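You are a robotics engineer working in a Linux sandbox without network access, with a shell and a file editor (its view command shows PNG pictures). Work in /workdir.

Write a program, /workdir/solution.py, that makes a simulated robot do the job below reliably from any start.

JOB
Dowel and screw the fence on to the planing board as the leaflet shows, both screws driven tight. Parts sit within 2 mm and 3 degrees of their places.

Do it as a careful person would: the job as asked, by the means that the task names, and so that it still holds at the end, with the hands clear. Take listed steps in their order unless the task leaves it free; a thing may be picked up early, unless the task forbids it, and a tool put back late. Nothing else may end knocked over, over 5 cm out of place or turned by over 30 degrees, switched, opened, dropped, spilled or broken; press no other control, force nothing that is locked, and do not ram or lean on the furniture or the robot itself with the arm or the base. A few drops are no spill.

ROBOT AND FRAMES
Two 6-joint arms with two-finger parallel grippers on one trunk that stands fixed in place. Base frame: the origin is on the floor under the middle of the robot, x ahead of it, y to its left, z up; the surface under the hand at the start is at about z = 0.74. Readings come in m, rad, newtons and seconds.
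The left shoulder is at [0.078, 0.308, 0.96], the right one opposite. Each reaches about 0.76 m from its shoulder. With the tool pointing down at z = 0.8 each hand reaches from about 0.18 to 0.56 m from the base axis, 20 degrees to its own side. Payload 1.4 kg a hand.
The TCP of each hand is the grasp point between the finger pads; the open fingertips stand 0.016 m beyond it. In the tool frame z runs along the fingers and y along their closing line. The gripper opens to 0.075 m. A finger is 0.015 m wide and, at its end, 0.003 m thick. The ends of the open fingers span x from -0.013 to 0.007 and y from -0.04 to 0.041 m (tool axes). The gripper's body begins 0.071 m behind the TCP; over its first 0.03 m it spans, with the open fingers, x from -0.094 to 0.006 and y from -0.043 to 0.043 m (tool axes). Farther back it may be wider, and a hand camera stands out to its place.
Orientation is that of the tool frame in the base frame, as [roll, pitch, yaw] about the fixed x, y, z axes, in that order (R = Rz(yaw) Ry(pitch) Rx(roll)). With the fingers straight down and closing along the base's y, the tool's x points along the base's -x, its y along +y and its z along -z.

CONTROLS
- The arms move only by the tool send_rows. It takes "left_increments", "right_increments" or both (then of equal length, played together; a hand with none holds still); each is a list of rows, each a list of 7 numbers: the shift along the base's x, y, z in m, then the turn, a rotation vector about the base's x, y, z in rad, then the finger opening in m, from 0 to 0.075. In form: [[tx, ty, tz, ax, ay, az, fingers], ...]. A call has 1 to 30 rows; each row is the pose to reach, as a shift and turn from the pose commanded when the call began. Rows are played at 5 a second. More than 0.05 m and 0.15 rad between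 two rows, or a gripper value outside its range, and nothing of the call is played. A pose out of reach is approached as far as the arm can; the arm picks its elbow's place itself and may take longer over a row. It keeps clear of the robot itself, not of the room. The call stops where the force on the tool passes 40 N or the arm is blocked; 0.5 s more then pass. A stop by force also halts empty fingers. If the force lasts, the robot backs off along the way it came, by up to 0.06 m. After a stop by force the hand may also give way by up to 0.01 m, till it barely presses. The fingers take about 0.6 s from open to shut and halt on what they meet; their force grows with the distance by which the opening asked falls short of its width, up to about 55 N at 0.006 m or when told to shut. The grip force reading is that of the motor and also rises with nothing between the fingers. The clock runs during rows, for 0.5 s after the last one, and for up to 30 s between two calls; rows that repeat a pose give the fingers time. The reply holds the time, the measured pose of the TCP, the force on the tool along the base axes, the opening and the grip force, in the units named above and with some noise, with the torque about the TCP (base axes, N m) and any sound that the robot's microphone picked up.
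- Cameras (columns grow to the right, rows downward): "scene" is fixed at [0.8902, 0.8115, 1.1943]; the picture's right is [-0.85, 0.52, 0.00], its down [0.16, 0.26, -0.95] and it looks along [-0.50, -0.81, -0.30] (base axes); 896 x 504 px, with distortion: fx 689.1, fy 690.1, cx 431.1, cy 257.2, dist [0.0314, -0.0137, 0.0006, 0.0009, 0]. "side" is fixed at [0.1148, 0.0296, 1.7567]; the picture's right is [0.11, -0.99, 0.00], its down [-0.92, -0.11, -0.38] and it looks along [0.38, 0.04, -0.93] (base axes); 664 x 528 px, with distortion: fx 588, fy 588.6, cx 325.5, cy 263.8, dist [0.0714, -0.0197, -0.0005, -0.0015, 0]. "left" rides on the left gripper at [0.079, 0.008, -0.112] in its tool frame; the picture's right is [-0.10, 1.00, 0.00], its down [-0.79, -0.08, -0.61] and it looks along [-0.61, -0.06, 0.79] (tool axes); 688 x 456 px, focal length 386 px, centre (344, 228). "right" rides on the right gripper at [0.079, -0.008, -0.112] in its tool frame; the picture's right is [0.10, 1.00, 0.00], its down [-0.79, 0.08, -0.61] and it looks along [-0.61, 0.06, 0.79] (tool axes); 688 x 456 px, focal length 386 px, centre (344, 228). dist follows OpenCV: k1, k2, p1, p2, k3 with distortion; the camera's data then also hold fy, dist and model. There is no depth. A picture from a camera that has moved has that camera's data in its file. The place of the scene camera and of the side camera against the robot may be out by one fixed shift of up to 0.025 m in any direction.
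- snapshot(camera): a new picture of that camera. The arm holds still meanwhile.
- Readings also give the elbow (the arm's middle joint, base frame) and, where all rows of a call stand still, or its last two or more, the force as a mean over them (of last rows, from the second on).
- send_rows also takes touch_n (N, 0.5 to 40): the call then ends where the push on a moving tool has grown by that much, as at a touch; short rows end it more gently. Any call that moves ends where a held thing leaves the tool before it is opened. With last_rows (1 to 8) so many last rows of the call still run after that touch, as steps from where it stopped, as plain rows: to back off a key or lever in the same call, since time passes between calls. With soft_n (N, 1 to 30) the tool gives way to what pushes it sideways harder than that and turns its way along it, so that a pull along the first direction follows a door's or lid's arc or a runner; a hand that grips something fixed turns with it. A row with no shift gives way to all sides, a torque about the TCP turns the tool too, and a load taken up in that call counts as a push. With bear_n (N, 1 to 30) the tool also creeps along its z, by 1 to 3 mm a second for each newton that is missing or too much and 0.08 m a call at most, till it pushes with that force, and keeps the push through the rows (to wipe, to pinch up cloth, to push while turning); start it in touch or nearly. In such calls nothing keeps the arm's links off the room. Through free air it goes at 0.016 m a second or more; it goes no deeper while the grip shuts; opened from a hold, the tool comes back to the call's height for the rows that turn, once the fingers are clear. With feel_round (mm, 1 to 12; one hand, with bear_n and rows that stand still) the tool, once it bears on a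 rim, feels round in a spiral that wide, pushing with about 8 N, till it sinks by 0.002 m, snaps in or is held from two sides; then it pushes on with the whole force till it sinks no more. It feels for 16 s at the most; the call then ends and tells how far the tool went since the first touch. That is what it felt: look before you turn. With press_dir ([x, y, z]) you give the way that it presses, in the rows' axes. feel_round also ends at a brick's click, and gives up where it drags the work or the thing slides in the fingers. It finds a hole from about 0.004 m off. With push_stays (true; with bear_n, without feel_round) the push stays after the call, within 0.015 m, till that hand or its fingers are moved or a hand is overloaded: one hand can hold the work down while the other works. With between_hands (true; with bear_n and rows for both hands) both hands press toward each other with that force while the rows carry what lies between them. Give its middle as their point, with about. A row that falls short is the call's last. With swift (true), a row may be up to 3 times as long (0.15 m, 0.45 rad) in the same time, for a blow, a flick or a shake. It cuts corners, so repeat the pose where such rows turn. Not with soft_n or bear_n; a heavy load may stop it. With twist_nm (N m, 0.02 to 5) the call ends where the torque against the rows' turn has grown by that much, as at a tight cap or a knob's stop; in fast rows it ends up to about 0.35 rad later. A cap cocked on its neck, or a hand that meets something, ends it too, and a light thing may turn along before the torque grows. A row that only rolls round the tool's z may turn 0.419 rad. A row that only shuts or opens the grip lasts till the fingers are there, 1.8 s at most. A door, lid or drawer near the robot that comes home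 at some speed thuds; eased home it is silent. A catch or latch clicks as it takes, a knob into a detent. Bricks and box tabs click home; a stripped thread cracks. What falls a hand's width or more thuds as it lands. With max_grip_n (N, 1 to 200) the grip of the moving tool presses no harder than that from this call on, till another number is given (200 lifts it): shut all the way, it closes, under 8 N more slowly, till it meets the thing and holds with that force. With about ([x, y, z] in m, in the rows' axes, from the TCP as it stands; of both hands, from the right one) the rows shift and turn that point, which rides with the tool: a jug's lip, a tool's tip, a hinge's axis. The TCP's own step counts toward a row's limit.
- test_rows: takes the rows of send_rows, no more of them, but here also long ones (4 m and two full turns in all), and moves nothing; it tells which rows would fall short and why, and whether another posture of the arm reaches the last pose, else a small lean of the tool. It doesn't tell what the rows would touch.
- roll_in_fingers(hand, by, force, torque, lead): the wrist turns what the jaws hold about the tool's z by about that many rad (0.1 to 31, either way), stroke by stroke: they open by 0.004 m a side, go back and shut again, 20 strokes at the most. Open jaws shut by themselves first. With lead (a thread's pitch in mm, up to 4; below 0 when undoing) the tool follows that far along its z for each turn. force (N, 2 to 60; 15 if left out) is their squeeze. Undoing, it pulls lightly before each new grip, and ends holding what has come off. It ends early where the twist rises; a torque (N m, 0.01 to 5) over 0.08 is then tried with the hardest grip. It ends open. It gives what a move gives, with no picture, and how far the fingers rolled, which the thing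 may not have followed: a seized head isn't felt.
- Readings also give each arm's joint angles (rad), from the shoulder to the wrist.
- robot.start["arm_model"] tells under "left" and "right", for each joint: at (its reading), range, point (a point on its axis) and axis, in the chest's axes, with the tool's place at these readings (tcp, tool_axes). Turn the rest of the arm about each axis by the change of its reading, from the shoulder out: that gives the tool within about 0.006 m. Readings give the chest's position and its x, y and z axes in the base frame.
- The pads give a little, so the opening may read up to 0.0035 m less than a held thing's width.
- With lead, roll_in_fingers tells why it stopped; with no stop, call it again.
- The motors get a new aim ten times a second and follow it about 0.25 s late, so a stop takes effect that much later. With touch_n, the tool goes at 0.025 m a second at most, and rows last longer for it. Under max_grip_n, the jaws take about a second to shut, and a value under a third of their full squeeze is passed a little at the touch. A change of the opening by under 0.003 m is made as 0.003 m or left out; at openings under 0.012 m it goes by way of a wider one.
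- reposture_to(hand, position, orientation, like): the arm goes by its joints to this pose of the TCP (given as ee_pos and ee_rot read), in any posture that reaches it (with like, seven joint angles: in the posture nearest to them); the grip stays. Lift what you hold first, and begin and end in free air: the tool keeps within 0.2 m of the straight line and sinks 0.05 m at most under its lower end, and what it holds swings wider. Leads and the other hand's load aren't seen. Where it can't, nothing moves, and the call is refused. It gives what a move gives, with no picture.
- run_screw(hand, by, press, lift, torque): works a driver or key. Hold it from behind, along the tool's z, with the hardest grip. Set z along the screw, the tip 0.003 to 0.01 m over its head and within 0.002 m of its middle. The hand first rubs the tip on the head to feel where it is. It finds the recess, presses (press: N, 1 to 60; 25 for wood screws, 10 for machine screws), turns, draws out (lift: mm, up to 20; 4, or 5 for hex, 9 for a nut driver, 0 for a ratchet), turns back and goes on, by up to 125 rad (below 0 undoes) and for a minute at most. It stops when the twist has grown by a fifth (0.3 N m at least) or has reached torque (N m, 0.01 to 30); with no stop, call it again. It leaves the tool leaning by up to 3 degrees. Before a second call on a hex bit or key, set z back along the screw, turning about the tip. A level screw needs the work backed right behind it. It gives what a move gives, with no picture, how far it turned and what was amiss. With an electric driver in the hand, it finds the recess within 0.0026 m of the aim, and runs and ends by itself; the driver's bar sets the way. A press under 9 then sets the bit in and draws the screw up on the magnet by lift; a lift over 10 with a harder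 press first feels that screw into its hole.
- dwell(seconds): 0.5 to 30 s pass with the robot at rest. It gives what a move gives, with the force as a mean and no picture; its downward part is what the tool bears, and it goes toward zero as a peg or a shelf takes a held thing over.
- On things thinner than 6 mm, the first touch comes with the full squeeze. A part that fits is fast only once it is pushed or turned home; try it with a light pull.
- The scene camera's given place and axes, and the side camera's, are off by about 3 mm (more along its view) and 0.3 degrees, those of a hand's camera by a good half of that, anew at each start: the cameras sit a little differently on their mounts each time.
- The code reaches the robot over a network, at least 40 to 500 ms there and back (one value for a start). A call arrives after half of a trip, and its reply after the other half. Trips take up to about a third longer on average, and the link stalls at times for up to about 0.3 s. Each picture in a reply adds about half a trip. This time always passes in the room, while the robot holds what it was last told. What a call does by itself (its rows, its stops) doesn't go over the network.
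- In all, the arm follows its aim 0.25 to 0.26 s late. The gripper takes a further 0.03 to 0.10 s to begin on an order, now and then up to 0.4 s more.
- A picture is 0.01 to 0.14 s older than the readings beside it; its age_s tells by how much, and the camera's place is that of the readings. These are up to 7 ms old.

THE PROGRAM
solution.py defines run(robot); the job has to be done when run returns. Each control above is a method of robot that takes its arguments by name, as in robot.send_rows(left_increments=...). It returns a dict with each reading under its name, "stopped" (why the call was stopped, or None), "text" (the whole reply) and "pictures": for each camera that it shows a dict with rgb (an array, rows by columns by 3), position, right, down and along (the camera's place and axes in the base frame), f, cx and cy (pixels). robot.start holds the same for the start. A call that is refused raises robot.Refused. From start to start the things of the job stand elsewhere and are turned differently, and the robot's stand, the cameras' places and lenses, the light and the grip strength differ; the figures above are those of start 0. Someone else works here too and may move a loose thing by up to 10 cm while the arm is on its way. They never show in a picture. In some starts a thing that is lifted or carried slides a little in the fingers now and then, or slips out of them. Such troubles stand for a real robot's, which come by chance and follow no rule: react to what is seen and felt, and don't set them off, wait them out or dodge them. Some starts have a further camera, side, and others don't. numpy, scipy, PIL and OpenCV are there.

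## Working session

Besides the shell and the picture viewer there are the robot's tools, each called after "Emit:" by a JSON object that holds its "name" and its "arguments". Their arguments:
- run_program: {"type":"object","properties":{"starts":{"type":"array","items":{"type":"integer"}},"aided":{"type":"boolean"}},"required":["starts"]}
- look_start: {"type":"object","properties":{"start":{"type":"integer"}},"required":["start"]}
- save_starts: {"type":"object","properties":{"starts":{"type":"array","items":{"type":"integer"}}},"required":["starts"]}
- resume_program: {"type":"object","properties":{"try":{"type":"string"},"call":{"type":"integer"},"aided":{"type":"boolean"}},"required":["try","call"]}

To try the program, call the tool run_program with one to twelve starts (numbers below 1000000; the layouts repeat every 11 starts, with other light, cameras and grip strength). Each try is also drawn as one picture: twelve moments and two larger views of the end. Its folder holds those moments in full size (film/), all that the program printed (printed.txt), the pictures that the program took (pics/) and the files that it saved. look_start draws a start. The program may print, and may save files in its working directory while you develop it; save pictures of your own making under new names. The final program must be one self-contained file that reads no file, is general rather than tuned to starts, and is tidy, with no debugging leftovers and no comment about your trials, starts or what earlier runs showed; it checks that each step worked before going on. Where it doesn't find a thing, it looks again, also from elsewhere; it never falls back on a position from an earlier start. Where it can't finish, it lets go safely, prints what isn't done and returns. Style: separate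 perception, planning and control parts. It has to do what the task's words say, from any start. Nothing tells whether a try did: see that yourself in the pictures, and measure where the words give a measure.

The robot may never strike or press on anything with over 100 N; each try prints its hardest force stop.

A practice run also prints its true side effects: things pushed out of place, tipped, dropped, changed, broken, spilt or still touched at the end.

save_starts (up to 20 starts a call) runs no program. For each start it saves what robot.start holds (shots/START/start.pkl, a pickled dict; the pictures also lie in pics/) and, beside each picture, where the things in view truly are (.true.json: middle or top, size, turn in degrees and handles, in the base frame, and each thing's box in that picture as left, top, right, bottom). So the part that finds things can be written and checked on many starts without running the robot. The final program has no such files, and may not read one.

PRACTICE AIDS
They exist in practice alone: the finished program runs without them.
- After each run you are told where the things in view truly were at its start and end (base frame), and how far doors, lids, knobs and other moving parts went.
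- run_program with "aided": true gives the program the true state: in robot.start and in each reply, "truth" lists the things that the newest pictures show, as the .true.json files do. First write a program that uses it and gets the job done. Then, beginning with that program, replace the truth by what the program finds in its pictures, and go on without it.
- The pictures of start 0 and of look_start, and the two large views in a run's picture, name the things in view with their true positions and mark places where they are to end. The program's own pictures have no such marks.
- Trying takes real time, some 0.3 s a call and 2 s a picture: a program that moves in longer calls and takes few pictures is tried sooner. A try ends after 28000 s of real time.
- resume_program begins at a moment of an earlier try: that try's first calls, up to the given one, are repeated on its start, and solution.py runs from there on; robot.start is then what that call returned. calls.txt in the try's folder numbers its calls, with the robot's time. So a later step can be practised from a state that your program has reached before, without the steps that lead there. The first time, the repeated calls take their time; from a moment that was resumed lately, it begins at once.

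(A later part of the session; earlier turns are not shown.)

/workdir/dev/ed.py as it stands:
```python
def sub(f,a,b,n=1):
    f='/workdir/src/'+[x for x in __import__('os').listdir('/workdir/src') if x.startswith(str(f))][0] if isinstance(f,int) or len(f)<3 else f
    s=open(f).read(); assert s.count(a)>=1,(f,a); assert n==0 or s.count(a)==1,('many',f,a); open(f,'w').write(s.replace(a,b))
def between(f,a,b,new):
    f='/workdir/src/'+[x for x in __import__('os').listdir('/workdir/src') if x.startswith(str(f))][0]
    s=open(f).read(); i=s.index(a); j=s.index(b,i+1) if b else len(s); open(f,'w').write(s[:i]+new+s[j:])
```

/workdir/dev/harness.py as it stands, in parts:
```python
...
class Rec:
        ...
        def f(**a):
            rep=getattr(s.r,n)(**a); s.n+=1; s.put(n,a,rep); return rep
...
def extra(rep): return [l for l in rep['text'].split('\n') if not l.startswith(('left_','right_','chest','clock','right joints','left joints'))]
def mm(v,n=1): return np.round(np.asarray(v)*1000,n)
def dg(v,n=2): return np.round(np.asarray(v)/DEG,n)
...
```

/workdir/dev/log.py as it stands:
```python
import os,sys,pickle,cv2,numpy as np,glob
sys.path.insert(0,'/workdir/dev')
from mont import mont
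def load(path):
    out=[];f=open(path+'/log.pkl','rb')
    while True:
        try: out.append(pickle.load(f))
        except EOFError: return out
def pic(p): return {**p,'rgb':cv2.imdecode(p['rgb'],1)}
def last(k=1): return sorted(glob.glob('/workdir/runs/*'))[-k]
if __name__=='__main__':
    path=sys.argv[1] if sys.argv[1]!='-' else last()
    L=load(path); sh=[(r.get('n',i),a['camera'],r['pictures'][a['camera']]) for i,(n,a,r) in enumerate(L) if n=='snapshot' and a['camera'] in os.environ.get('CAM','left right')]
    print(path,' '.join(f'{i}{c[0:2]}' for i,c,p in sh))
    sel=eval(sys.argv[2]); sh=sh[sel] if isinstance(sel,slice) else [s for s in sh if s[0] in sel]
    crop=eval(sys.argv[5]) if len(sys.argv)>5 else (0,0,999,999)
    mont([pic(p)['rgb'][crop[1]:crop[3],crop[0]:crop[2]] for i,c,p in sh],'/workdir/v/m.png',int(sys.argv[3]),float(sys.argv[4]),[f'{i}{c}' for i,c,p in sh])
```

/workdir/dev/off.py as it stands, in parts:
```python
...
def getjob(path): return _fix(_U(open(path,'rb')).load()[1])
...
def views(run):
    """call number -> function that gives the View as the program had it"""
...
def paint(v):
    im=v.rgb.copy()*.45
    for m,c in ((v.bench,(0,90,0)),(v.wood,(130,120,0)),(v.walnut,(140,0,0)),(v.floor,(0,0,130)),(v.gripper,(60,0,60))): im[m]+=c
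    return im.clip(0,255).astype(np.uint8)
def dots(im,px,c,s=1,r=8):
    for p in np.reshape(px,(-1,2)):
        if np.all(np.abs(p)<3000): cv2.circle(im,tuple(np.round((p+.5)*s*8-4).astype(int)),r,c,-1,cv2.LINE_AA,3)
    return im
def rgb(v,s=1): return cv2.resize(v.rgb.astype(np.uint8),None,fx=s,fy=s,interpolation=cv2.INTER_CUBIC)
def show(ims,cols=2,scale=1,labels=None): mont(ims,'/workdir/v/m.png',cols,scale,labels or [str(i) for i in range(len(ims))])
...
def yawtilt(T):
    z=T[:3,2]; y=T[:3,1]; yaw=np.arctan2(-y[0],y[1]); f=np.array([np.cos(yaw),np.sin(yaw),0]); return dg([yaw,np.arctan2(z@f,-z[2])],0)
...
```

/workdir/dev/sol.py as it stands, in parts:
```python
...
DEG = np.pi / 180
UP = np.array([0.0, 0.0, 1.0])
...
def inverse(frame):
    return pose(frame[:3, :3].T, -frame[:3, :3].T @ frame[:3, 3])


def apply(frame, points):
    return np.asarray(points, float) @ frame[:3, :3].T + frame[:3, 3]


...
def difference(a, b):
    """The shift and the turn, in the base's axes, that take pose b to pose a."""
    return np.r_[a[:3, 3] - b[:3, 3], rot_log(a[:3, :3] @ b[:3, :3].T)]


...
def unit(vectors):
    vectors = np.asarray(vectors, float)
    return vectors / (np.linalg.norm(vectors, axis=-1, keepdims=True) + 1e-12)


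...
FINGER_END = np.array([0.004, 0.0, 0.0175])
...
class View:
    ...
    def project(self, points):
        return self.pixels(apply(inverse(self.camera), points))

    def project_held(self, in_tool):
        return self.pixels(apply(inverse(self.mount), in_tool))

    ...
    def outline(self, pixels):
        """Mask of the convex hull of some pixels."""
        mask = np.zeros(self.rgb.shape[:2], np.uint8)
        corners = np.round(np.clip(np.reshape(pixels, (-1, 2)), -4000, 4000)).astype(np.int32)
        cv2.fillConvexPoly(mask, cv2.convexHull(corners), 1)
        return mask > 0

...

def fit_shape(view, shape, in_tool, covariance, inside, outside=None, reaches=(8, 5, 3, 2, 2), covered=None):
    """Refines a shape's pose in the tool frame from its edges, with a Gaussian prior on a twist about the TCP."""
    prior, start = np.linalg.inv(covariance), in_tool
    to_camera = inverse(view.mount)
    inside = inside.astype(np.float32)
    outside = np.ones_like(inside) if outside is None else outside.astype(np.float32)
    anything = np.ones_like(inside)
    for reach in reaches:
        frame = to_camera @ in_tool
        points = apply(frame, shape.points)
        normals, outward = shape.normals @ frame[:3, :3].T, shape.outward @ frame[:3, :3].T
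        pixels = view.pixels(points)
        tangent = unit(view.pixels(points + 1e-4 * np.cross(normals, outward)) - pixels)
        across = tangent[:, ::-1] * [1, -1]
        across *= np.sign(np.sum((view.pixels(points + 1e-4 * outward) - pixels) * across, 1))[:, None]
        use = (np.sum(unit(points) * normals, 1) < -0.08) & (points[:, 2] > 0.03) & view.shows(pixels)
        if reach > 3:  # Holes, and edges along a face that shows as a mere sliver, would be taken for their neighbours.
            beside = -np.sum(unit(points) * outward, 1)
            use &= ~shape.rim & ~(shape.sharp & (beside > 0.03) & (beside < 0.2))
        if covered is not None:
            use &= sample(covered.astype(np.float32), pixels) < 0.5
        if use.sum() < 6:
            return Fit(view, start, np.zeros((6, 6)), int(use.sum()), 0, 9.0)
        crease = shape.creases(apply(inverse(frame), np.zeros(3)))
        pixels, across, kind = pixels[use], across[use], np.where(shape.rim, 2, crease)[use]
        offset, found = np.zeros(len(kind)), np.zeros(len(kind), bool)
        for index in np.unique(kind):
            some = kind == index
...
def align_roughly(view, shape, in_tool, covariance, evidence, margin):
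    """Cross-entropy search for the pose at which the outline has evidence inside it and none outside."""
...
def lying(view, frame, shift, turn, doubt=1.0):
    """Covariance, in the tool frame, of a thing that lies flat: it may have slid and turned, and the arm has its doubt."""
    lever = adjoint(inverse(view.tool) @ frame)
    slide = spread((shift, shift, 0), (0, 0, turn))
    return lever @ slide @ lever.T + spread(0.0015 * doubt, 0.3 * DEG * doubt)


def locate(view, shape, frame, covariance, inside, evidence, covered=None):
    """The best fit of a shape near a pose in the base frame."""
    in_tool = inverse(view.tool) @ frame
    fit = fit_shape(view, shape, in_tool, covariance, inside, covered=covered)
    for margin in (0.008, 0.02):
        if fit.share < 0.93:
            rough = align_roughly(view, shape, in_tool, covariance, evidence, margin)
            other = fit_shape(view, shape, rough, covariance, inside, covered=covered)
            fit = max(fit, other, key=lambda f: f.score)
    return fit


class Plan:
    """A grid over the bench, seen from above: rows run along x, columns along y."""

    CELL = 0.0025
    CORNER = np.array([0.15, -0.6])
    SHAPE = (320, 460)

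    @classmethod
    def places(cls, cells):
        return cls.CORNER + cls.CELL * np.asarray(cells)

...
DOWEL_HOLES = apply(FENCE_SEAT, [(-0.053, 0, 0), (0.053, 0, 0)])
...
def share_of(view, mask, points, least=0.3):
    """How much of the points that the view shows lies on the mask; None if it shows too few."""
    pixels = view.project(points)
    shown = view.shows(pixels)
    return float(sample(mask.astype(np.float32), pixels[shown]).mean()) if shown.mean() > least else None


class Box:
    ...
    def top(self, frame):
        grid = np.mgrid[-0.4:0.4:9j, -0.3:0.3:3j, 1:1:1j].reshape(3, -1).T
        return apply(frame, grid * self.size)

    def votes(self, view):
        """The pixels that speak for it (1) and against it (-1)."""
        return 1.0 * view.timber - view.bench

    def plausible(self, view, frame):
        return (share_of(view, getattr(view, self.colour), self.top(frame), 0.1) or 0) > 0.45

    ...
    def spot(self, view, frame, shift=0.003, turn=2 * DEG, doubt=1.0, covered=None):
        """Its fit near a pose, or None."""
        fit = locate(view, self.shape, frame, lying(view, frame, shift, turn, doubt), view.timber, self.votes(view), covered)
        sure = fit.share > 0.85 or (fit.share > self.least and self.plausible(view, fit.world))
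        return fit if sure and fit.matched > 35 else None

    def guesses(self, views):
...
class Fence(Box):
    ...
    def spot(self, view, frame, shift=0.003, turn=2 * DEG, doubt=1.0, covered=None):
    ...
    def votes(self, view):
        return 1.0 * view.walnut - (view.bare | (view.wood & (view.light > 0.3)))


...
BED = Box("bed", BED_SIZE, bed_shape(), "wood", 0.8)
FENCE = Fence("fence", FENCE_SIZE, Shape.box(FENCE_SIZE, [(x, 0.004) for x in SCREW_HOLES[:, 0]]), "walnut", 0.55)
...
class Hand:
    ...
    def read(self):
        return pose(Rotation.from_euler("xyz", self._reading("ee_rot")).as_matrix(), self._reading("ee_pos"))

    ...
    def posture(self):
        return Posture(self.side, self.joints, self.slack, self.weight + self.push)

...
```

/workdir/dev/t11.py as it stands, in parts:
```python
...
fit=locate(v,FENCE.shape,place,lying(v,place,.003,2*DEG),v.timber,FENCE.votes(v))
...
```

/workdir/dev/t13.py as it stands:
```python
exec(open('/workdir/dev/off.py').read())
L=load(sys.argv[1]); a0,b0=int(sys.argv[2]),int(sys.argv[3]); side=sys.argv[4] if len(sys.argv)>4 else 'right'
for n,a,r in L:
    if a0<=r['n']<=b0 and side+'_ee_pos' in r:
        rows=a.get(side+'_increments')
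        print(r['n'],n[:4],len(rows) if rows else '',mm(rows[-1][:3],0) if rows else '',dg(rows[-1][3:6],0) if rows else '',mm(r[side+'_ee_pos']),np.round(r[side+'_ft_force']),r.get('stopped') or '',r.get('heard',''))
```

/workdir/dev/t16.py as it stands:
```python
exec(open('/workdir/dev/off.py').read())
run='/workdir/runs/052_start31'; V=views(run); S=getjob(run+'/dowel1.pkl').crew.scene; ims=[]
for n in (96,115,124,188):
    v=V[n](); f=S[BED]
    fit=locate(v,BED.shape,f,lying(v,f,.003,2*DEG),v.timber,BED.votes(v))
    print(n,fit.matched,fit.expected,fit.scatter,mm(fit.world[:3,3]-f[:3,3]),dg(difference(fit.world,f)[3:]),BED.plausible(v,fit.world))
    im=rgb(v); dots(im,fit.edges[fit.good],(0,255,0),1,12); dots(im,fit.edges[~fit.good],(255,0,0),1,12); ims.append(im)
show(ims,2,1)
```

View /workdir/v/m.png

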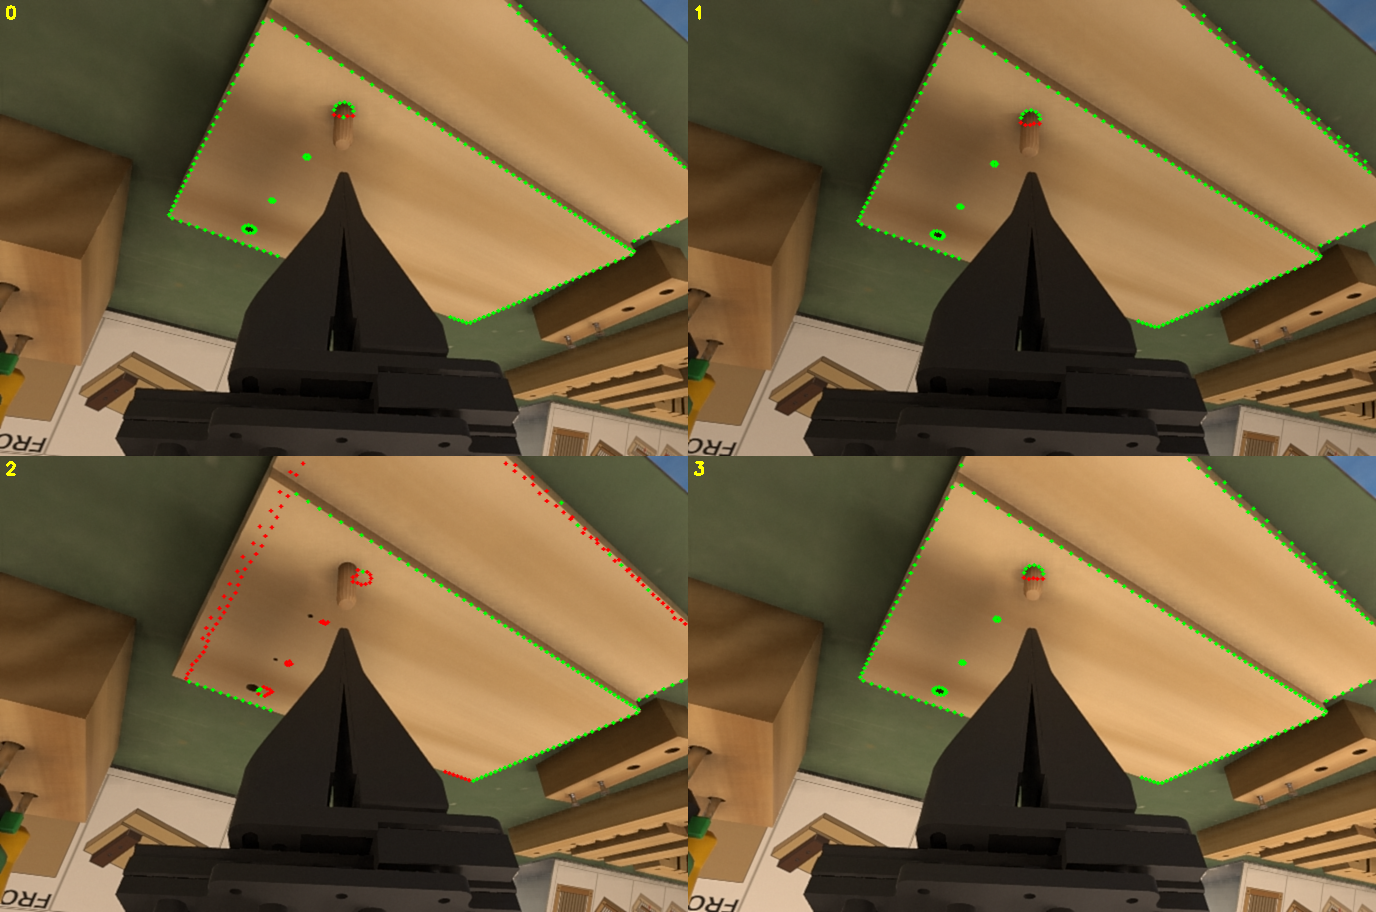

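```bash
cd /workdir; python3 - <<'E'
exec(open('/workdir/dev/ed.py').read())
sub(20,"""        if reach > 3:  # Holes, and edges along a face that shows as a mere sliver, would be taken for their neighbours.
            beside = -np.sum(unit(points) * outward, 1)
            use &= ~shape.rim & ~(shape.sharp & (beside > 0.03) & (beside < 0.2))
""","""        if reach > 3:
            beside = -np.sum(unit(points) * outward, 1)
            use &= ~shape.rim & ~(wary & (beside > 0.06) & (beside < 0.2))
""")
sub(20,'''covered=None):
    """Refines a shape's pose in the tool frame from its edges, with a Gaussian prior on a twist about the TCP."""
''','''covered=None, wary=False):
    """Refines a shape's pose in the tool frame from its edges, with a Gaussian prior on a twist about the TCP.

    A wary fit at first leaves out the edges along a face that shows as a mere sliver, as they pass for the outline.
    """
''')
between(20,"    in_tool = inverse(view.tool) @ frame\n    fit = fit_shape(view, shape, in_tool, covariance, inside, covered=covered)","\n\nclass Plan",'''    in_tool, fits = inverse(view.tool) @ frame, []
    for margin, wary in ((0, False), (0, True), (0.008, False), (0.02, False)):
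        rough = align_roughly(view, shape, in_tool, covariance, evidence, margin) if margin else in_tool
        fits.append(fit_shape(view, shape, rough, covariance, inside, covered=covered, wary=wary))
        if fits[-1].share > 0.93:
            break
    return max(fits, key=lambda fit: fit.score)
''')
E
python3 dev/t16.py; python3 dev/t11.py | head -4; W=170 dev/n runs/052_start35 | awk '$1>=185'
```

```text
96 206 210 0.06997002099706881 [ 0.6 -2.6  0.7] [ 0.11 -0.12 -0.18] True
115 210 215 0.07140291351305322 [ 0.5 -2.2  0.9] [ 0.15 -0.12 -0.16] True
124 205 210 0.06064455394509898 [-0.7 -0.6  0.9] [ 0.29 -0.04  0.22] True
188 207 212 0.07008819731954177 [ 0.1 -1.9  0.7] [ 0.24 -0.07  0.09] True
[516.4 -56.4 765.6] -1.25
[519.5 -55.2 764. ] -1.77
level (119, 132, array([ 0.1,  1. , -0.8])) final (119, 132, array([ 0.1,  1. , -0.8]), array([0.13, 0.13, 0.44]))
level (119, 132, array([ 0.1,  1. , -0.8])) final (119, 132, array([ 0.1,  1. , -0.8]), array([ 0.14,  0.13, -0.07]))
191 home 4.5 off [2.9 0.8] 38
195 bed 74 79 [0.4 -1 0.2] [-0.06 -0.08 -0.05]
199 home 4.6 off [-1.2 0.2] 38
203 bed 74 78 [-0.3 0.8 0.4] [0.04 0.06 0.08]
209 home -0.6 off [-0.9 0.4] 38
211 CHECKPOINT dowel2
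211 clock 324.8
211 fence cost 8.49 [8 6.8 12 8.4 6.2 7.4]
226 nudged [14.1 0] 82.99 120.99 111.52
226 fence cost 24.96 [27.9 28.9 27.5 6.8 5.5 5.7 6.7]
242 nudged [2.6 5.3] 111.52 137.52 117.73
242 fence cost 7.4 [10.3 28.6 28.2 6.5 4.9 6.3 7.8]
259 nudged [-2.3 -0.5] 117.73 143.73 128.92
259 fence cost 5.29
261 TROUBLE the fence is no longer where it was _take:2249 < _fetch:2281 < fit:2229 < persist:2638
270 fence cost 5.32 [5 5.2 8.6 27.1 28.6]
285 nudged [1.1 2.7] -51.02 -37.02 -42.76
285 fence cost 5.18 [5.5 6.5 5.3 6.2 9.9 27.7]
288 TROUBLE the fence is no longer where it was _take:2249 < _fetch:2281 < fit:2229 < persist:2638
297 fence cost 4.19
300 TROUBLE the fence is no longer where it was _take:2249 < _fetch:2281 < fit:2229 < persist:2638
309 fence cost 5.23 [5.6 6.7 5.2 6.2 26.2 27.7]
312 TROUBLE the fence is no longer where it was _take:2249 < _fetch:2281 < fit:2229 < persist:2638
321 fence cost 5.27 [5.6 6.8 5.4 6.3 26.2 27.7]
324 TROUBLE the fence is no longer where it was _take:2249 < _fetch:2281 < fit:2229 < persist:2638
324 CHECKPOINT thefence
324 clock 581.9 ['the fence']
324 CHECKPOINT screw1
324 clock 581.9 ['the fence', 'screw 1']
324 CHECKPOINT screw2
324 clock 581.9 ['the fence', 'screw 1', 'screw 2']
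```

```bash
cd /workdir; cat > dev/t16.py <<'E'
exec(open('/workdir/dev/off.py').read())
run='/workdir/runs/052_start35'; V=views(run); S=getjob(run+'/thefence.pkl').crew.scene; ims=[]
for n in (300,324):
    v=V[n](); f=S[FENCE]
    fit=locate(v,FENCE.shape,f,lying(v,f,.003,2*DEG),v.timber,FENCE.votes(v))
    print(n,v.side,fit.matched,fit.expected,fit.scatter,mm(fit.world[:3,3]-f[:3,3]),dg(difference(fit.world,f)[3:]),FENCE.plausible(v,fit.world))
    im=rgb(v); dots(im,v.project(apply(f,FENCE.shape.points)),(0,0,255),1,8)
    if hasattr(fit,'edges'): dots(im,fit.edges[fit.good],(0,255,0),1,12); dots(im,fit.edges[~fit.good],(255,0,0),1,12)
    ims+=[im,paint(v)]
show(ims,2,.9)
E
python3 dev/t16.py
```

```text
300 left 93 119 0.1586430689166367 [-2.7 -0.4  0.1] [-0.   -0.01  0.16] False
324 left 85 118 0.13048286389299193 [-2.   1.1  0. ] [ 0.11 -0.09  0.16] False
```

View /workdir/v/m.png

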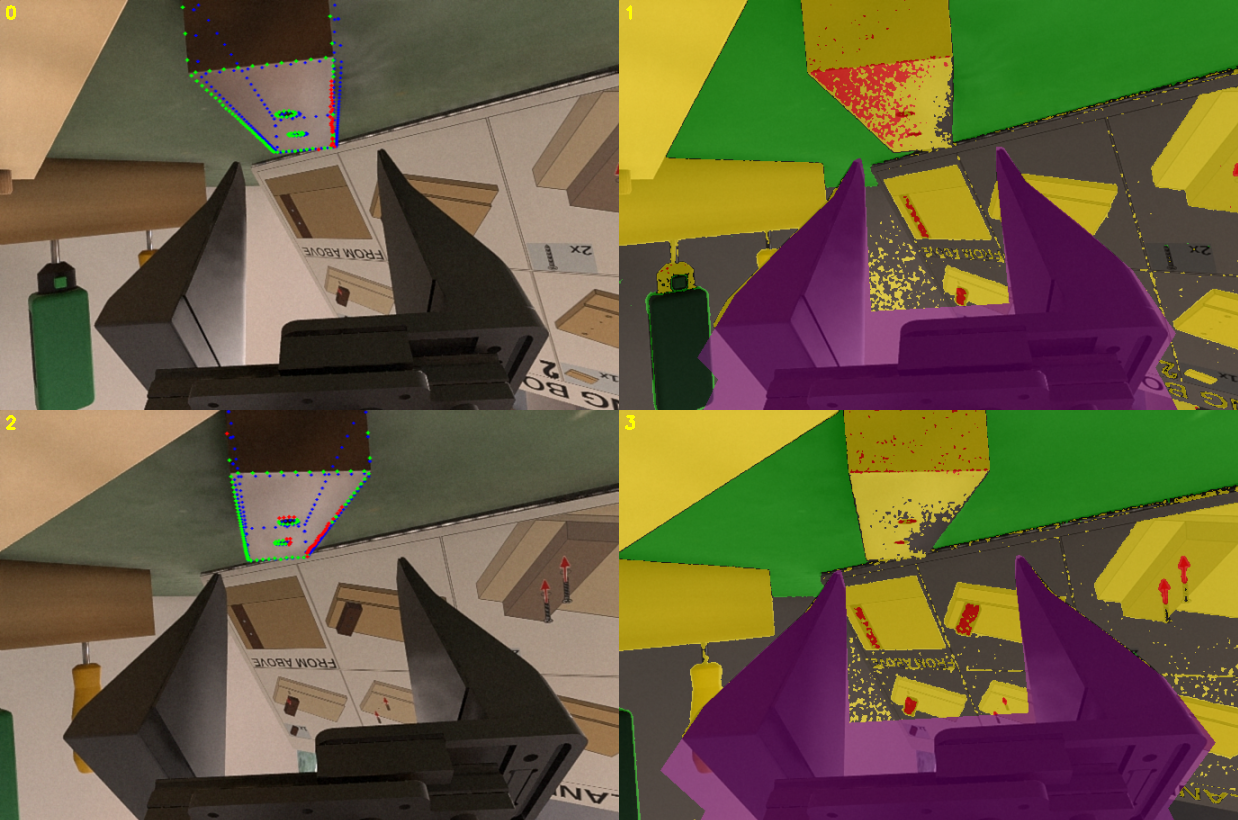

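```bash
cd /workdir; python3 - <<'E'
exec(open('/workdir/dev/ed.py').read())
sub(22,"""        fit = locate(view, self.shape, frame, lying(view, frame, shift, turn, doubt), view.timber, self.votes(view), covered)
        sure = fit.share > 0.85 or (fit.share > self.least and self.plausible(view, fit.world))
        return fit if sure and fit.matched > 35 else None
""","""        fit = locate(view, self.shape, frame, lying(view, frame, shift, turn, doubt), view.timber, self.votes(view), covered)
        absent = (share_of(view, view.bare, self.top(fit.world), 0.1) or 0) > 0.3
        return fit if fit.share > self.least and fit.matched > 35 and not absent else None
""")
E
W=150 dev/n runs/052_start28 | awk '$1>=195' | grep -v " bed " | head -120
```

```text
202 home 11.8 off [0 1.3] 38
215 home 4.9 off [-0.3 -0.5] 38
228 home 0.0 off [-0.1 0.3] 38
230 CHECKPOINT dowel2
230 clock 333.1
230 fence cost 6.47 [6.1 4.2 4.3 6.5 5.1 4.8 5.8 4.3 4.4 6.7 5.6 4.5]
245 nudged [0.2 -3.5] -89.22 -115.22 -97.62
245 fence cost 4.93 [4.2 4 4 6.8 5.8 4.5 6.3 4.3 4 4.9 3.9 4.5]
263 nudged [13.9 -1.6] -97.62 -123.62 -116.36
263 fence cost 4.56 [3.9 4.9 4.7 7.4 28.9 9.4 4.2 5.2]
279 nudged [-1.1 -2.7] -116.36 -130.36 -122.08
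279 fence cost 3.03
281 fence right 1.6 112 115 [-2.1 3.6 0]
289 take right height 3.4 width 39.4
292 TROUBLE the right arm's move was cut short (stopped in row 4 (right hand): the held thing left the tool; the commanded pose is now the measured on
303 fence cost 2.89
305 fence right 2.0 116 117 [-1.8 1.3 0]
314 take right height 2.3 width 39.4
321 put 3.2
329 fence right 1.0 97 100 [-0.3 1 0]
332 take right height 0.0 width 39.4
337 held fence 79 86 [-2.3 0.1 -0.1] [0.12 -0.05 -0.01]
341 surface 1.5 [[1.7 -0 1.3]
 [1.8 0.4 1.8]]
349 off [-0.7 -0.6 -2.8] [-0.7 -0.7 -2.9]
353 peck 0 [-3.3 -4 -4.2 -4.6] [-3.4 -3.5 -3.1 -3.6]
364 datum -5.9
371 datum 2.2
378 home 1 8.6 1.5 46
386 home 0 11.4 2.6 46
396 home 1 2.7 1.1 46
403 home 0 9.9 1.7 46
411 home 1 0.8 0.7 46
419 home 0 8.1 0.7 46
426 home 1 1.0 0.8 46
434 home 0 7.9 1.8 46
447 home 1 0.2 2.4 54
455 home 0 7.1 3.4 54
463 home 1 -0.3 1.6 54
470 home 0 7.4 0.8 54
478 home 1 -0.0 0.1 54
485 home 0 7.6 3.0 54
492 home 1 -0.5 1.1 54
499 home 0 7.7 1.4 54
506 home 1 0.1 1.7 54
514 home 0 7.1 1.0 54
516 TROUBLE the fence doesn't go home _press_home:2354 < fit:2232 < persist:2638
535 datum -5.9
542 datum 2.6
551 home 1 -0.6 1.3 46
559 home 0 8.0 1.5 46
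566 home 1 -1.0 0.8 46
573 home 0 7.2 0.8 46
581 home 1 -0.9 0.8 54
588 home 0 7.9 2.1 54
595 home 1 -0.2 2.3 54
602 home 0 7.6 0.6 54
609 home 1 -0.6 0.8 54
616 home 0 7.6 2.5 54
623 home 1 -0.3 0.7 54
631 home 0 7.6 0.7 54
638 home 1 -0.8 1.5 54
646 home 0 7.1 0.3 54
653 home 1 -0.9 0.3 54
660 home 0 7.1 1.7 54
668 home 1 -0.4 0.7 54
676 home 0 8.0 3.8 54
678 TROUBLE the fence doesn't go home _press_home:2354 < fit:2232 < persist:2638
699 datum -6.0
706 datum 2.1
715 home 1 -0.2 1.1 46
722 home 0 7.9 1.1 46
730 home 1 -0.5 0.9 46
738 home 0 7.8 0.9 46
745 home 1 0.5 1.3 54
752 home 0 7.8 0.3 54
759 home 1 -0.3 0.4 54
766 home 0 7.7 2.1 54
773 home 1 -0.1 1.4 54
780 home 0 7.8 0.5 54
787 home 1 -0.1 1.2 54
794 home 0 8.1 2.0 54
801 home 1 0.2 1.5 54
808 home 0 7.9 1.1 54
816 home 1 0.1 1.1 54
824 home 0 7.8 1.0 54
831 home 1 -0.4 1.0 54
838 home 0 7.3 0.7 54
840 TROUBLE the fence doesn't go home _press_home:2354 < fit:2232 < persist:2638
857 TROUBLE the right arm's move was cut short (out of reach) play:1689 < follow:1715 < move:1859 < datum:2016 < _press_home:2339
857 CHECKPOINT thefence
857 clock 1277.5 ['the fence']
857 CHECKPOINT screw1
857 clock 1277.5 ['the fence', 'screw 1']
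857 CHECKPOINT screw2
857 clock 1277.5 ['the fence', 'screw 1', 'screw 2']
858 TROUBLE the right arm's move was cut short (out of reach) play:1689 < line:1724 < lift:1808 < free:2028 < withdraw:2039
859 TROUBLE the right arm's move was cut short (out of reach) play:1689 < line:1724 < lift:1808 < free:2028 < withdraw:2039
860 TROUBLE the right arm's move was cut short (out of reach) play:1689 < line:1724 < lift:1808 < free:2028 < withdraw:2039
```

```bash
cd /workdir; python3 dev/t13.py runs/052_start28 845 860; python3 - <<'E'
exec(open('/workdir/dev/off.py').read())
L=load('runs/052_start28')
for n,a,r in L:
    if r['n'] in (857,858): print(extra(r), r['right_joint angles'], r['right_ee_rot'])
E
python3 dev/t13.py runs/052_start28 285 295
```

```text
845 send    [ 305.1 -379.7  988.6] [-0.  1.  0.]  
847 send    [ 305.  -379.6  988.6] [ 1.  0. -0.]  
848 send 14 [125.  90. -15.] [ 4. -5. 80.] [ 428.1 -291.3  976.9] [ 4. -1.  1.]  
850 send 5 [ 40.  54. -47.] [10. -1.  5.] [ 468.1 -236.9  929.9] [ 2. -1.  1.]  
852 send 15 [-164. -143.   62.] [-12.  14. -84.] [ 305.6 -378.8  989.9] [ 1.  0. -0.]  
853 send    [ 305.5 -378.9  989.8] [ 2. -0. -0.]  
855 send    [ 305.5 -378.9  989.8] [1. 1. 0.]  
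857 send 15 [  83.  354. -183.] [ 3. -7. 32.] [405.9 -97.3 871.3] [0. 0. 1.]  
858 send 6 [ 2. -3. 57.] [ 0. -0.  0.] [408.7 -98.9 883.7] [-1. -0. -0.]  
859 send 6 [ 1. -1. 57.] [ 0. -0.  0.] [409.7 -98.1 889. ] [-1. -1. -1.]  
860 send 6 [ 1. -2. 57.] [ 0. -0.  0.] [413.2 -99.8 895.5] [ 1.  1. -1.]  
['right hand out of reach, approached as far as the arm can: row 11 (row 11: the arm would meet the other arm; short by 0.014 m and 0.017 rad)', 'stops so far: 33, the hardest at 53 N'] [0.534, 0.483, 0.0, 1.646, 0.756, 1.581, 0.003] [-3.133, 0.256, -2.611]
['right hand out of reach, approached as far as the arm can: row 3 (row 3: the arm would meet the other arm; short by 0.013 m and 0.0 rad)', 'stops so far: 33, the hardest at 53 N'] [0.527, 0.476, 0.0, 1.606, 0.803, 1.578, -0.002] [-3.133, 0.257, -2.614]
285 send 2 [-1.  1.  4.] [ 0.  0. -0.] [647.9  12.  765. ] [1. 1. 1.]  
286 send 1 [1. 1. 1.] [ 0. -0. -0.] [648.3  13.3 765.8] [ 8.  2. -2.]  
287 send 6 [ -1.   0. -15.] [-1. -0.  1.] [650.6  13.8 761.9] [-3. -2.  1.]  
288 send 2 [-8. -3. -7.] [-1.  2. -0.] [649.6  14.  762.2] [8. 3. 1.]  
289 send 4 [0. 0. 0.] [0. 0. 0.] [647.6  14.1 761.9] [ 0. -0.  2.]  
290 send 2 [ 8.  6. 17.] [ 2. -2.  1.] [649.9  13.8 763.4] [ 7.  2. -0.]  
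291 send 5 [ 3. -1. 41.] [ 0. -1. -0.] [646.8  11.7 791. ] [ 1.  1. -2.]  
292 send 14 [-185.   45.   14.] [  2.   3. -65.] [609.5  69.4 846.2] [ 0. -0. -0.] stopped in row 4 (right hand): the held thing left the tool; the commanded pose is now the measured one 
293 send 6 [ 2. -3. 58.] [ 0. -0. -0.] [610.6  66.8 897.5] [-7. -3. -1.]  
294 send 23 [-308. -448.   87.] [-25.  40. -50.] [ 306.3 -381.6  992.3] [ 2. -0.  0.]  
295 send    [ 306.4 -381.8  992.1] [1. 0. 1.]  
```

```bash
cd /workdir; W=150 dev/n runs/052_start27 | awk '$1>=60 && $1<1260' | awk '{ if ($2=="bed") {b=b" "$5" "$6} else if ($2=="home") {printf "%s:%s(%s %s %s) ", $1,$3,$4=="off"?$5:$4,$4=="off"?$6:$5,$NF} else {print ""; print $0} }' | grep -v '^$'; W=150 dev/n runs/052_start27 | awk '$2=="bed"{printf "%s:%s,%s ",$1,$5,$6}'
```

```text
61 held 7.2 [-1.8 -2] 0.15
68 surface 3.9
76 off [-0.7 1.3 -1.9]
79 peck 0 [2.1 3.4 6.5]
88 datum 1.5
96:9.8([-0.1 -0.2] 38) 110:4.1([-0.1 -0.3] 38) 122:0.2([0.9 0.7] 38) 
124 CHECKPOINT dowel1
124 clock 184.1
124 dowel [648.7 113 744] left cost 4.14
127 seen [0 0 0] 0.0
134 take left height 4.0 width 6.2
140 put 2.4
147 on bed [-6.4 20.4 28] 0.3 0.78
153 take right height 3.2 width 6.2
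157 held 7.5 [2.1 0.5] 0.117
166 surface 3.1
177 off [-0.8 -0.1 -2.8]
180 peck 0 [3.1 4.8 7.4]
189 datum 2.8
200:7.6([2.5 0.1] 38) 209:7.2([2.7 -0] 38) 218:7.5([2.4 0.3] 38) 230:3.1([-5 -1.4] 38) 241:7.3([1.3 -0.2] 38) 251:3.5([-3.5 -0.3] 38) 265:7.4([2.4 0.3] 38) 272:2.9([-4.2 -0.4] 38) 280:7.5([3.3 0.2] 38) 290:7.7([3.1 0.2] 38) 304:4.7([-1.8 0.1] 38) 315:4.3([-2 0.4] 38) 326:7.5([1.7 -0.1] 38) 336:5.3([-0.7 0.7] 46) 351:7.2([3.5 0] 46) 361:5.6([-0.4 -0.1] 46) 371:1.3([-7 -1.7] 54) 384:6.8([2 0.2] 54) 393:7.1([4 -0] 54) 402:6.7([3.9 -0.7] 54) 
404 TROUBLE the dowel doesn't go home _press_home:2216 < fit:2088 < persist:2638
420 datum 3.1
430:0.1([-8.2 -0.3] 38) 442:1.4([-4.3 1.4] 38) 453:5.0([-0.6 -1.5] 38) 463:4.5([-0.5 0.2] 38) 475:6.2([4 0.3] 38) 482:-3.7([-12.1 -1.4] 38) 497:5.9([2.5 -0.1] 38) 504:6.1([3.6 0.1] 38) 518:4.0([-0.7 0.1] 38) 528:5.7([3.8 0.5] 46) 536:6.1([2.5 -0.8] 46) 546:5.4([4.9 0.2] 46) 554:5.6([3.6 -0.3] 46) 569:2.1([-2.9 0.9] 46) 582:4.2([2.6 -0.1] 46) 591:4.0([2 0.2] 46) 599:3.1([-0.1 0.2] 46) 610:4.2([2.8 -0.2] 54) 624:4.1([2.8 -0.2] 54) 634:4.3([4 -0.8] 54) 
636 TROUBLE the dowel doesn't go home _press_home:2216 < fit:2088 < persist:2638
657 datum 3.7
670:-7.4([-10.5 -0.5] 38) 681:-0.6([-1.9 0.7] 38) 693:3.7([1.4 0.6] 38) 700:0.6([-1.4 0.1] 38) 715:-4.7([-6.9 -0.8] 38) 726:3.4([3.2 0.2] 38) 737:-3.0([-4.6 -0.4] 38) 747:1.5([0.2 -0.5] 38) 759:3.3([3.6 0.8] 38) 772:3.6([3.5 0.1] 38) 787:2.9([3.3 0.3] 38) 797:3.4([4.4 -0.5] 38) 808:-2.7([-6.2 0.4] 38) 823:-3.9([-6.5 0.3] 38) 834:3.7([3.2 0.2] 38) 844:3.5([3.9 0] 38) 852:3.3([2.1 -0.4] 38) 859:-6.4([-10.1 -1.7] 38) 871:3.2([3.6 1.5] 38) 880:3.1([3.6 0.8] 38) 
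882 TROUBLE the dowel doesn't go home _press_home:2216 < fit:2088 < persist:2638
897 datum 3.4
906:1.6([-0.6 -0.5] 38) 915:3.4([2 -0.3] 38) 928:3.4([2.8 0.3] 38) 939:3.6([2.7 -0.8] 38) 949:3.4([4.2 0.4] 38) 961:-9.5([-12.6 -0.1] 38) 969:3.5([3.8 0.2] 38) 980:3.3([4 0.1] 38) 989:-3.2([-5.7 0] 38) 997:3.4([3.5 0.3] 38) 1007:3.2([2.8 0.7] 38) 1016:3.3([4.3 -0.5] 38) 1025:3.6([2.2 -0.4] 38) 1033:3.7([3.3 0.2] 38) 1043:0.0([-1.6 -0.5] 38) 
1045 CHECKPOINT dowel2
1045 clock 1301.2
1045 fence cost 2.18
1048 fence left 1.6 110 115 [-1.3 -0.1 0]
1061 take left height 2.9 width 39.5
1077 put 9.7
1086 fence right 0.0 95 97 [-1.9 -0.4 0]
1090 take right height 0.0 width 39.5
1095 held fence 69 71 [-0.3 0 -0.6] [0.26 0.2 -0.26]
1099 surface 3.0 [[0.1 0.1 2.6]
1111 off [-1.3 0.3 -2.9] [-1.3 0.2 -3.4]
1115 peck 0 [-3.1 -3.8 -5.9 -7.7] [-3.8 -3.9 -5.8 -6.7]
1125 datum 1.5
1133 datum 3.4
1141:1(9.4 2.3 46) 1148:0(7.9 0.7 46) 1157:1(-2.8 3.5 46) 1164:0(4.8 0.8 46) 1174:1(-4.1 4.4 46) 1181:0(4.6 1.9 46) 1188:1(-5.4 5.2 46) 1195:0(3.6 0.8 54) 1202:1(-5.4 4.3 46) 1209:0(3.4 0.4 54) 1216:1(-5.1 4.1 54) 1224:0(3.2 1.1 54) 1231:1(-4.9 3.9 54) 1239:0(3.5 0.8 54) 1247:1(-7.8 6.6 54) 1254:0(3.0 0.6 54) 
64:[-1,1.5 92:[-0.2,-3.9 101:[-0.6,0.9 115:[0.5,-1 161:[0,0.6 193:[-1.7,0.8 204:[0,-0.1 212:[-0.2,-0.6 221:[-0.2,-0.2 234:[0.2,-0.1 245:[0.4,0.7 255:[0.2,-0.9 268:[-0.3,0.5 276:[0.6,-0.3 284:[-0.3,-0 294:[-0.1,0.4 309:[1.1,0.1 319:[0.1,-0.4 330:[-0.4,0.6 340:[-0.3,-1.1 355:[0.3,0.7 366:[-0.6,-1.1 375:[1,1.7 387:[-0.3,-2.2 397:[-0.2,2.2 424:[-0.1,-0.6 434:[0.2,0.1 446:[0.4,-0.4 456:[0.4,-1.1 468:[-0.1,1.1 478:[-0.2,-1.4 486:[-0.4,0.6 500:[0.7,0.3 508:[0,0.3 522:[-0,-0.5 531:[0.5,0.5 539:[-0.5,-0.9 550:[0.8,0.2 558:[-0.4,0.4 573:[0.4,0.5 586:[1.1,-0.6 594:[-0.9,-0.6 603:[-10,0.4 614:[-2.6,2.1 628:[0.4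,-0.5 661:[0.6,-0.2 674:[1.2,0.5 684:[1.2,-0.7 696:[0.1,0 703:[0.1,-0.4 719:[1,0.2 730:[-0.4,0.1 741:[0.8,-0.2 751:[-6.7,0.6 763:[-0.3,0.2 776:[-0.2,-0.9 790:[0.3,0.6 801:[-0.2,-0.3 813:[0.2,-0.3 827:[1.2,1 838:[0.9,-1.7 848:[-0.8,1.9 855:[0.7,-1.9 863:[0.8,0.8 875:[0.1,0.4 901:[-0.3,0.8 910:[-6.2,-0.4 918:[0.1,0 932:[0.1,0.5 943:[0.7,-0.7 954:[-0,-1 965:[1.1,1.9 973:[0.5,-1.5 984:[-0.2,-0.4 993:[-0.1,1.1 1001:[0.1,0.4 1011:[0.2,0.5 1020:[-0.1,-0.7 1028:[0.6,-0.4 1037:[-0.1,0.7 1095:[1.6,-0.6 
```

```bash
cd /workdir; python3 dev/t13.py runs/052_start27 190 232; cat > dev/t16.py <<'E'
exec(open('/workdir/dev/off.py').read())
run='/workdir/runs/052_start27'; V=views(run); S=getjob(run+'/dowel1.pkl').crew.scene; ims=[]
for n in (92,193,221,661):
    v=V[n](); print(n,yawtilt(v.tool),dg(v.posture.joints,0)); im=rgb(v,2); dots(im,v.project_held(FINGER_END),(255,0,0),2)
    fit=BED.spot(v,S[BED],.01)
    if fit:
        h=DOWEL_HOLES[int(n>100)]
        dots(im,v.project(apply(fit.world,h+np.outer([0,.014,.02],UP))),(0,0,255),2)
        dots(im,v.project(apply(v.tool,FINGER_END)-np.outer([0,.005,.01,.02],UP)),(0,255,0),2)
    ims.append(im[100:500,450:950])
show(ims,4,.7)
E
python3 dev/t16.py
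```

```text
190 send 3 [16.  1. 17.] [ 0. -4. -0.] [ 511.4 -251.3  783.4] [1. 2. 1.]  
191 send 5 [ 2. -1. 39.] [ 0. -0. -0.] [ 511.5 -251.7  816.2] [ 2.  0. -1.]  
192 send 4 [ -6. -21.  -1.] [ 0.  0. -0.] [ 506.1 -272.9  817.1] [ 1. -0. -0.]  
194 send 2 [ -3.   5. -10.] [ 0.  1. -0.] [ 503.9 -269.1  812.2] [ 2.  1. -1.]  
195 send 1 [2. 1. 3.] [-0. -0.  1.] [ 504.8 -269.4  813.6] [-1. -1. -0.]  
196 send 1 [-1. -0.  0.] [ 0. -1. -1.] [ 505.8 -268.1  813.9] [ 2.  0. -1.]  
197 send 5 [ -2.  -1. -11.] [-1.  1.  1.] [ 504.9 -267.8  805.3] [-0.  0. -0.]  
198 send 3 [ 0. -3. -4.] [ 0.  0. -0.] [ 504.7 -269.9  803.5] [-1.  1.  5.]  
199 send 4 [ 2. -1. -0.] [ 0. -0. -1.] [ 507.5 -268.6  805. ] [ 2.  0. -0.]  
200 send 3 [-16.   3.  -9.] [-0.  4.  1.] [ 506.3 -267.5  803.7] [-1.  1.  5.]  
201 send 3 [19.  1. 16.] [ 0. -5. -0.] [ 507.5 -268.   804.9] [-2.  0.  0.]  
202 send 3 [ 2.  0. 16.] [-0. -1.  0.] [ 508.8 -267.4  816.9] [ 0. -1. -1.]  
203 send 1 [-2. -3.  2.] [-0.  1.  0.] [ 506.8 -269.3  819.2] [ 1.  1. -1.]  
205 send 2 [ -4.  -1. -13.] [-0.  1. -1.] [ 505.7 -270.3  812. ] [-1.  0.  0.]  
206 send 4 [-0.  1. -8.] [-0.  0.  1.] [ 505.4 -269.   805.5] [0. 2. 0.]  
207 send 3 [-0.  1. -4.] [-0.  0.  0.] [ 506.5 -268.8  804.2] [-0. -0.  0.]  
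208 send 3 [ 0. -0. -1.] [ 0. -0. -1.] [ 507.  -269.1  804.2] [-0. -0.  4.]  
209 send 3 [-14.  -0.  -9.] [-0.  4.  1.] [ 506.6 -268.5  803.4] [-1.  0.  2.]  
210 send 3 [19.  1. 17.] [ 0. -5. -0.] [ 507.6 -267.7  804.9] [-0.  0.  0.]  
211 send 3 [ 1.  1. 16.] [ 0. -0.  0.] [ 508.2 -267.1  816.8] [ 1.  0. -1.]  
213 send 2 [-4. -4. -9.] [-0.  2.  0.] [ 506.4 -269.6  813.8] [-3. -1.  1.]  
214 send 1 [-0. -1.  3.] [ 0. -1. -0.] [ 505.7 -270.9  813.5] [ 1.  1. -1.]  
215 send 5 [ -2.   1. -13.] [0. 1. 0.] [ 504.9 -270.5  806.2] [ 0. -1.  1.]  
216 send 5 [ 3.  5. -1.] [ 1. -1. -0.] [ 506.5 -267.8  804.5] [-1. -1.  1.]  
217 send 4 [-3. -5. -4.] [-0.  1. -0.] [ 507.7 -270.2  804.1] [ 1. -0.  3.]  
218 send 3 [-14.   0.  -9.] [-0.  4.  1.] [ 506.4 -269.7  803.6] [-1. -1.  2.]  
219 send 3 [18.  1. 17.] [ 0. -5. -1.] [ 507.2 -268.6  804.8] [-2. -0.  0.]  
220 send 3 [ 1.  2. 16.] [ 0. -0. -0.] [ 508.1 -267.9  818.1] [-0. -0. -0.]  
222 send 2 [ -8.  -3. -12.] [-0.  2.  0.] [ 504.2 -271.   811.9] [-3.  0.  0.]  
223 send 2 [6. 1. 9.] [ 0. -2. -1.] [ 506.4 -268.9  814.2] [-3. -2.  0.]  
224 send 1 [-2.  3. -2.] [0. 0. 1.] [ 506.3 -268.4  814.3] [ 1.  0. -1.]  
225 send 1 [-1. -1. -3.] [-0.  0. -0.] [ 504.2 -268.6  811.6] [-3. -1.  1.]  
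226 send 1 [ 3. -1.  5.] [ 0. -0. -0.] [ 505.2 -269.7  813.3] [-0. -1. -0.]  
227 send 6 [ -4.  -2. -15.] [-0.  1. -0.] [ 504.4 -270.9  805.9] [-0.  0.  1.]  
228 send 3 [ 2.  1. -2.] [ 1. -0. -0.] [ 504.3 -270.   803.5] [-2. -1.  2.]  
229 send 3 [ 0.  1. -2.] [ 0. -0.  0.] [ 505.2 -271.8  803.1] [-6. -1.  1.]  
230 send 3 [-17.  -2. -11.] [-0.  4.  0.] [ 499.4 -271.5  799.3] [0. 0. 1.]  
231 send 2 [12. -0. 14.] [-0. -3. -0.] [ 500.3 -272.2  800. ] [ 1. -0.  0.]  
232 send 3 [ 1. -0. 16.] [-0. -1.  0.] [ 500.6 -272.1  813.2] [ 0. -0. -1.]  
92 [ 4. 15.] [  4.  21. 117.  25.   0.  -1.]
193 [-17.  40.] [  7.  27. 118.  -4. -15.  18.]
221 [-17.  41.] [  8.  27. 118.  -5. -15.  18.]
661 [ 3. 45.] [  3.  22. 130. -18.   1.  -1.]
```

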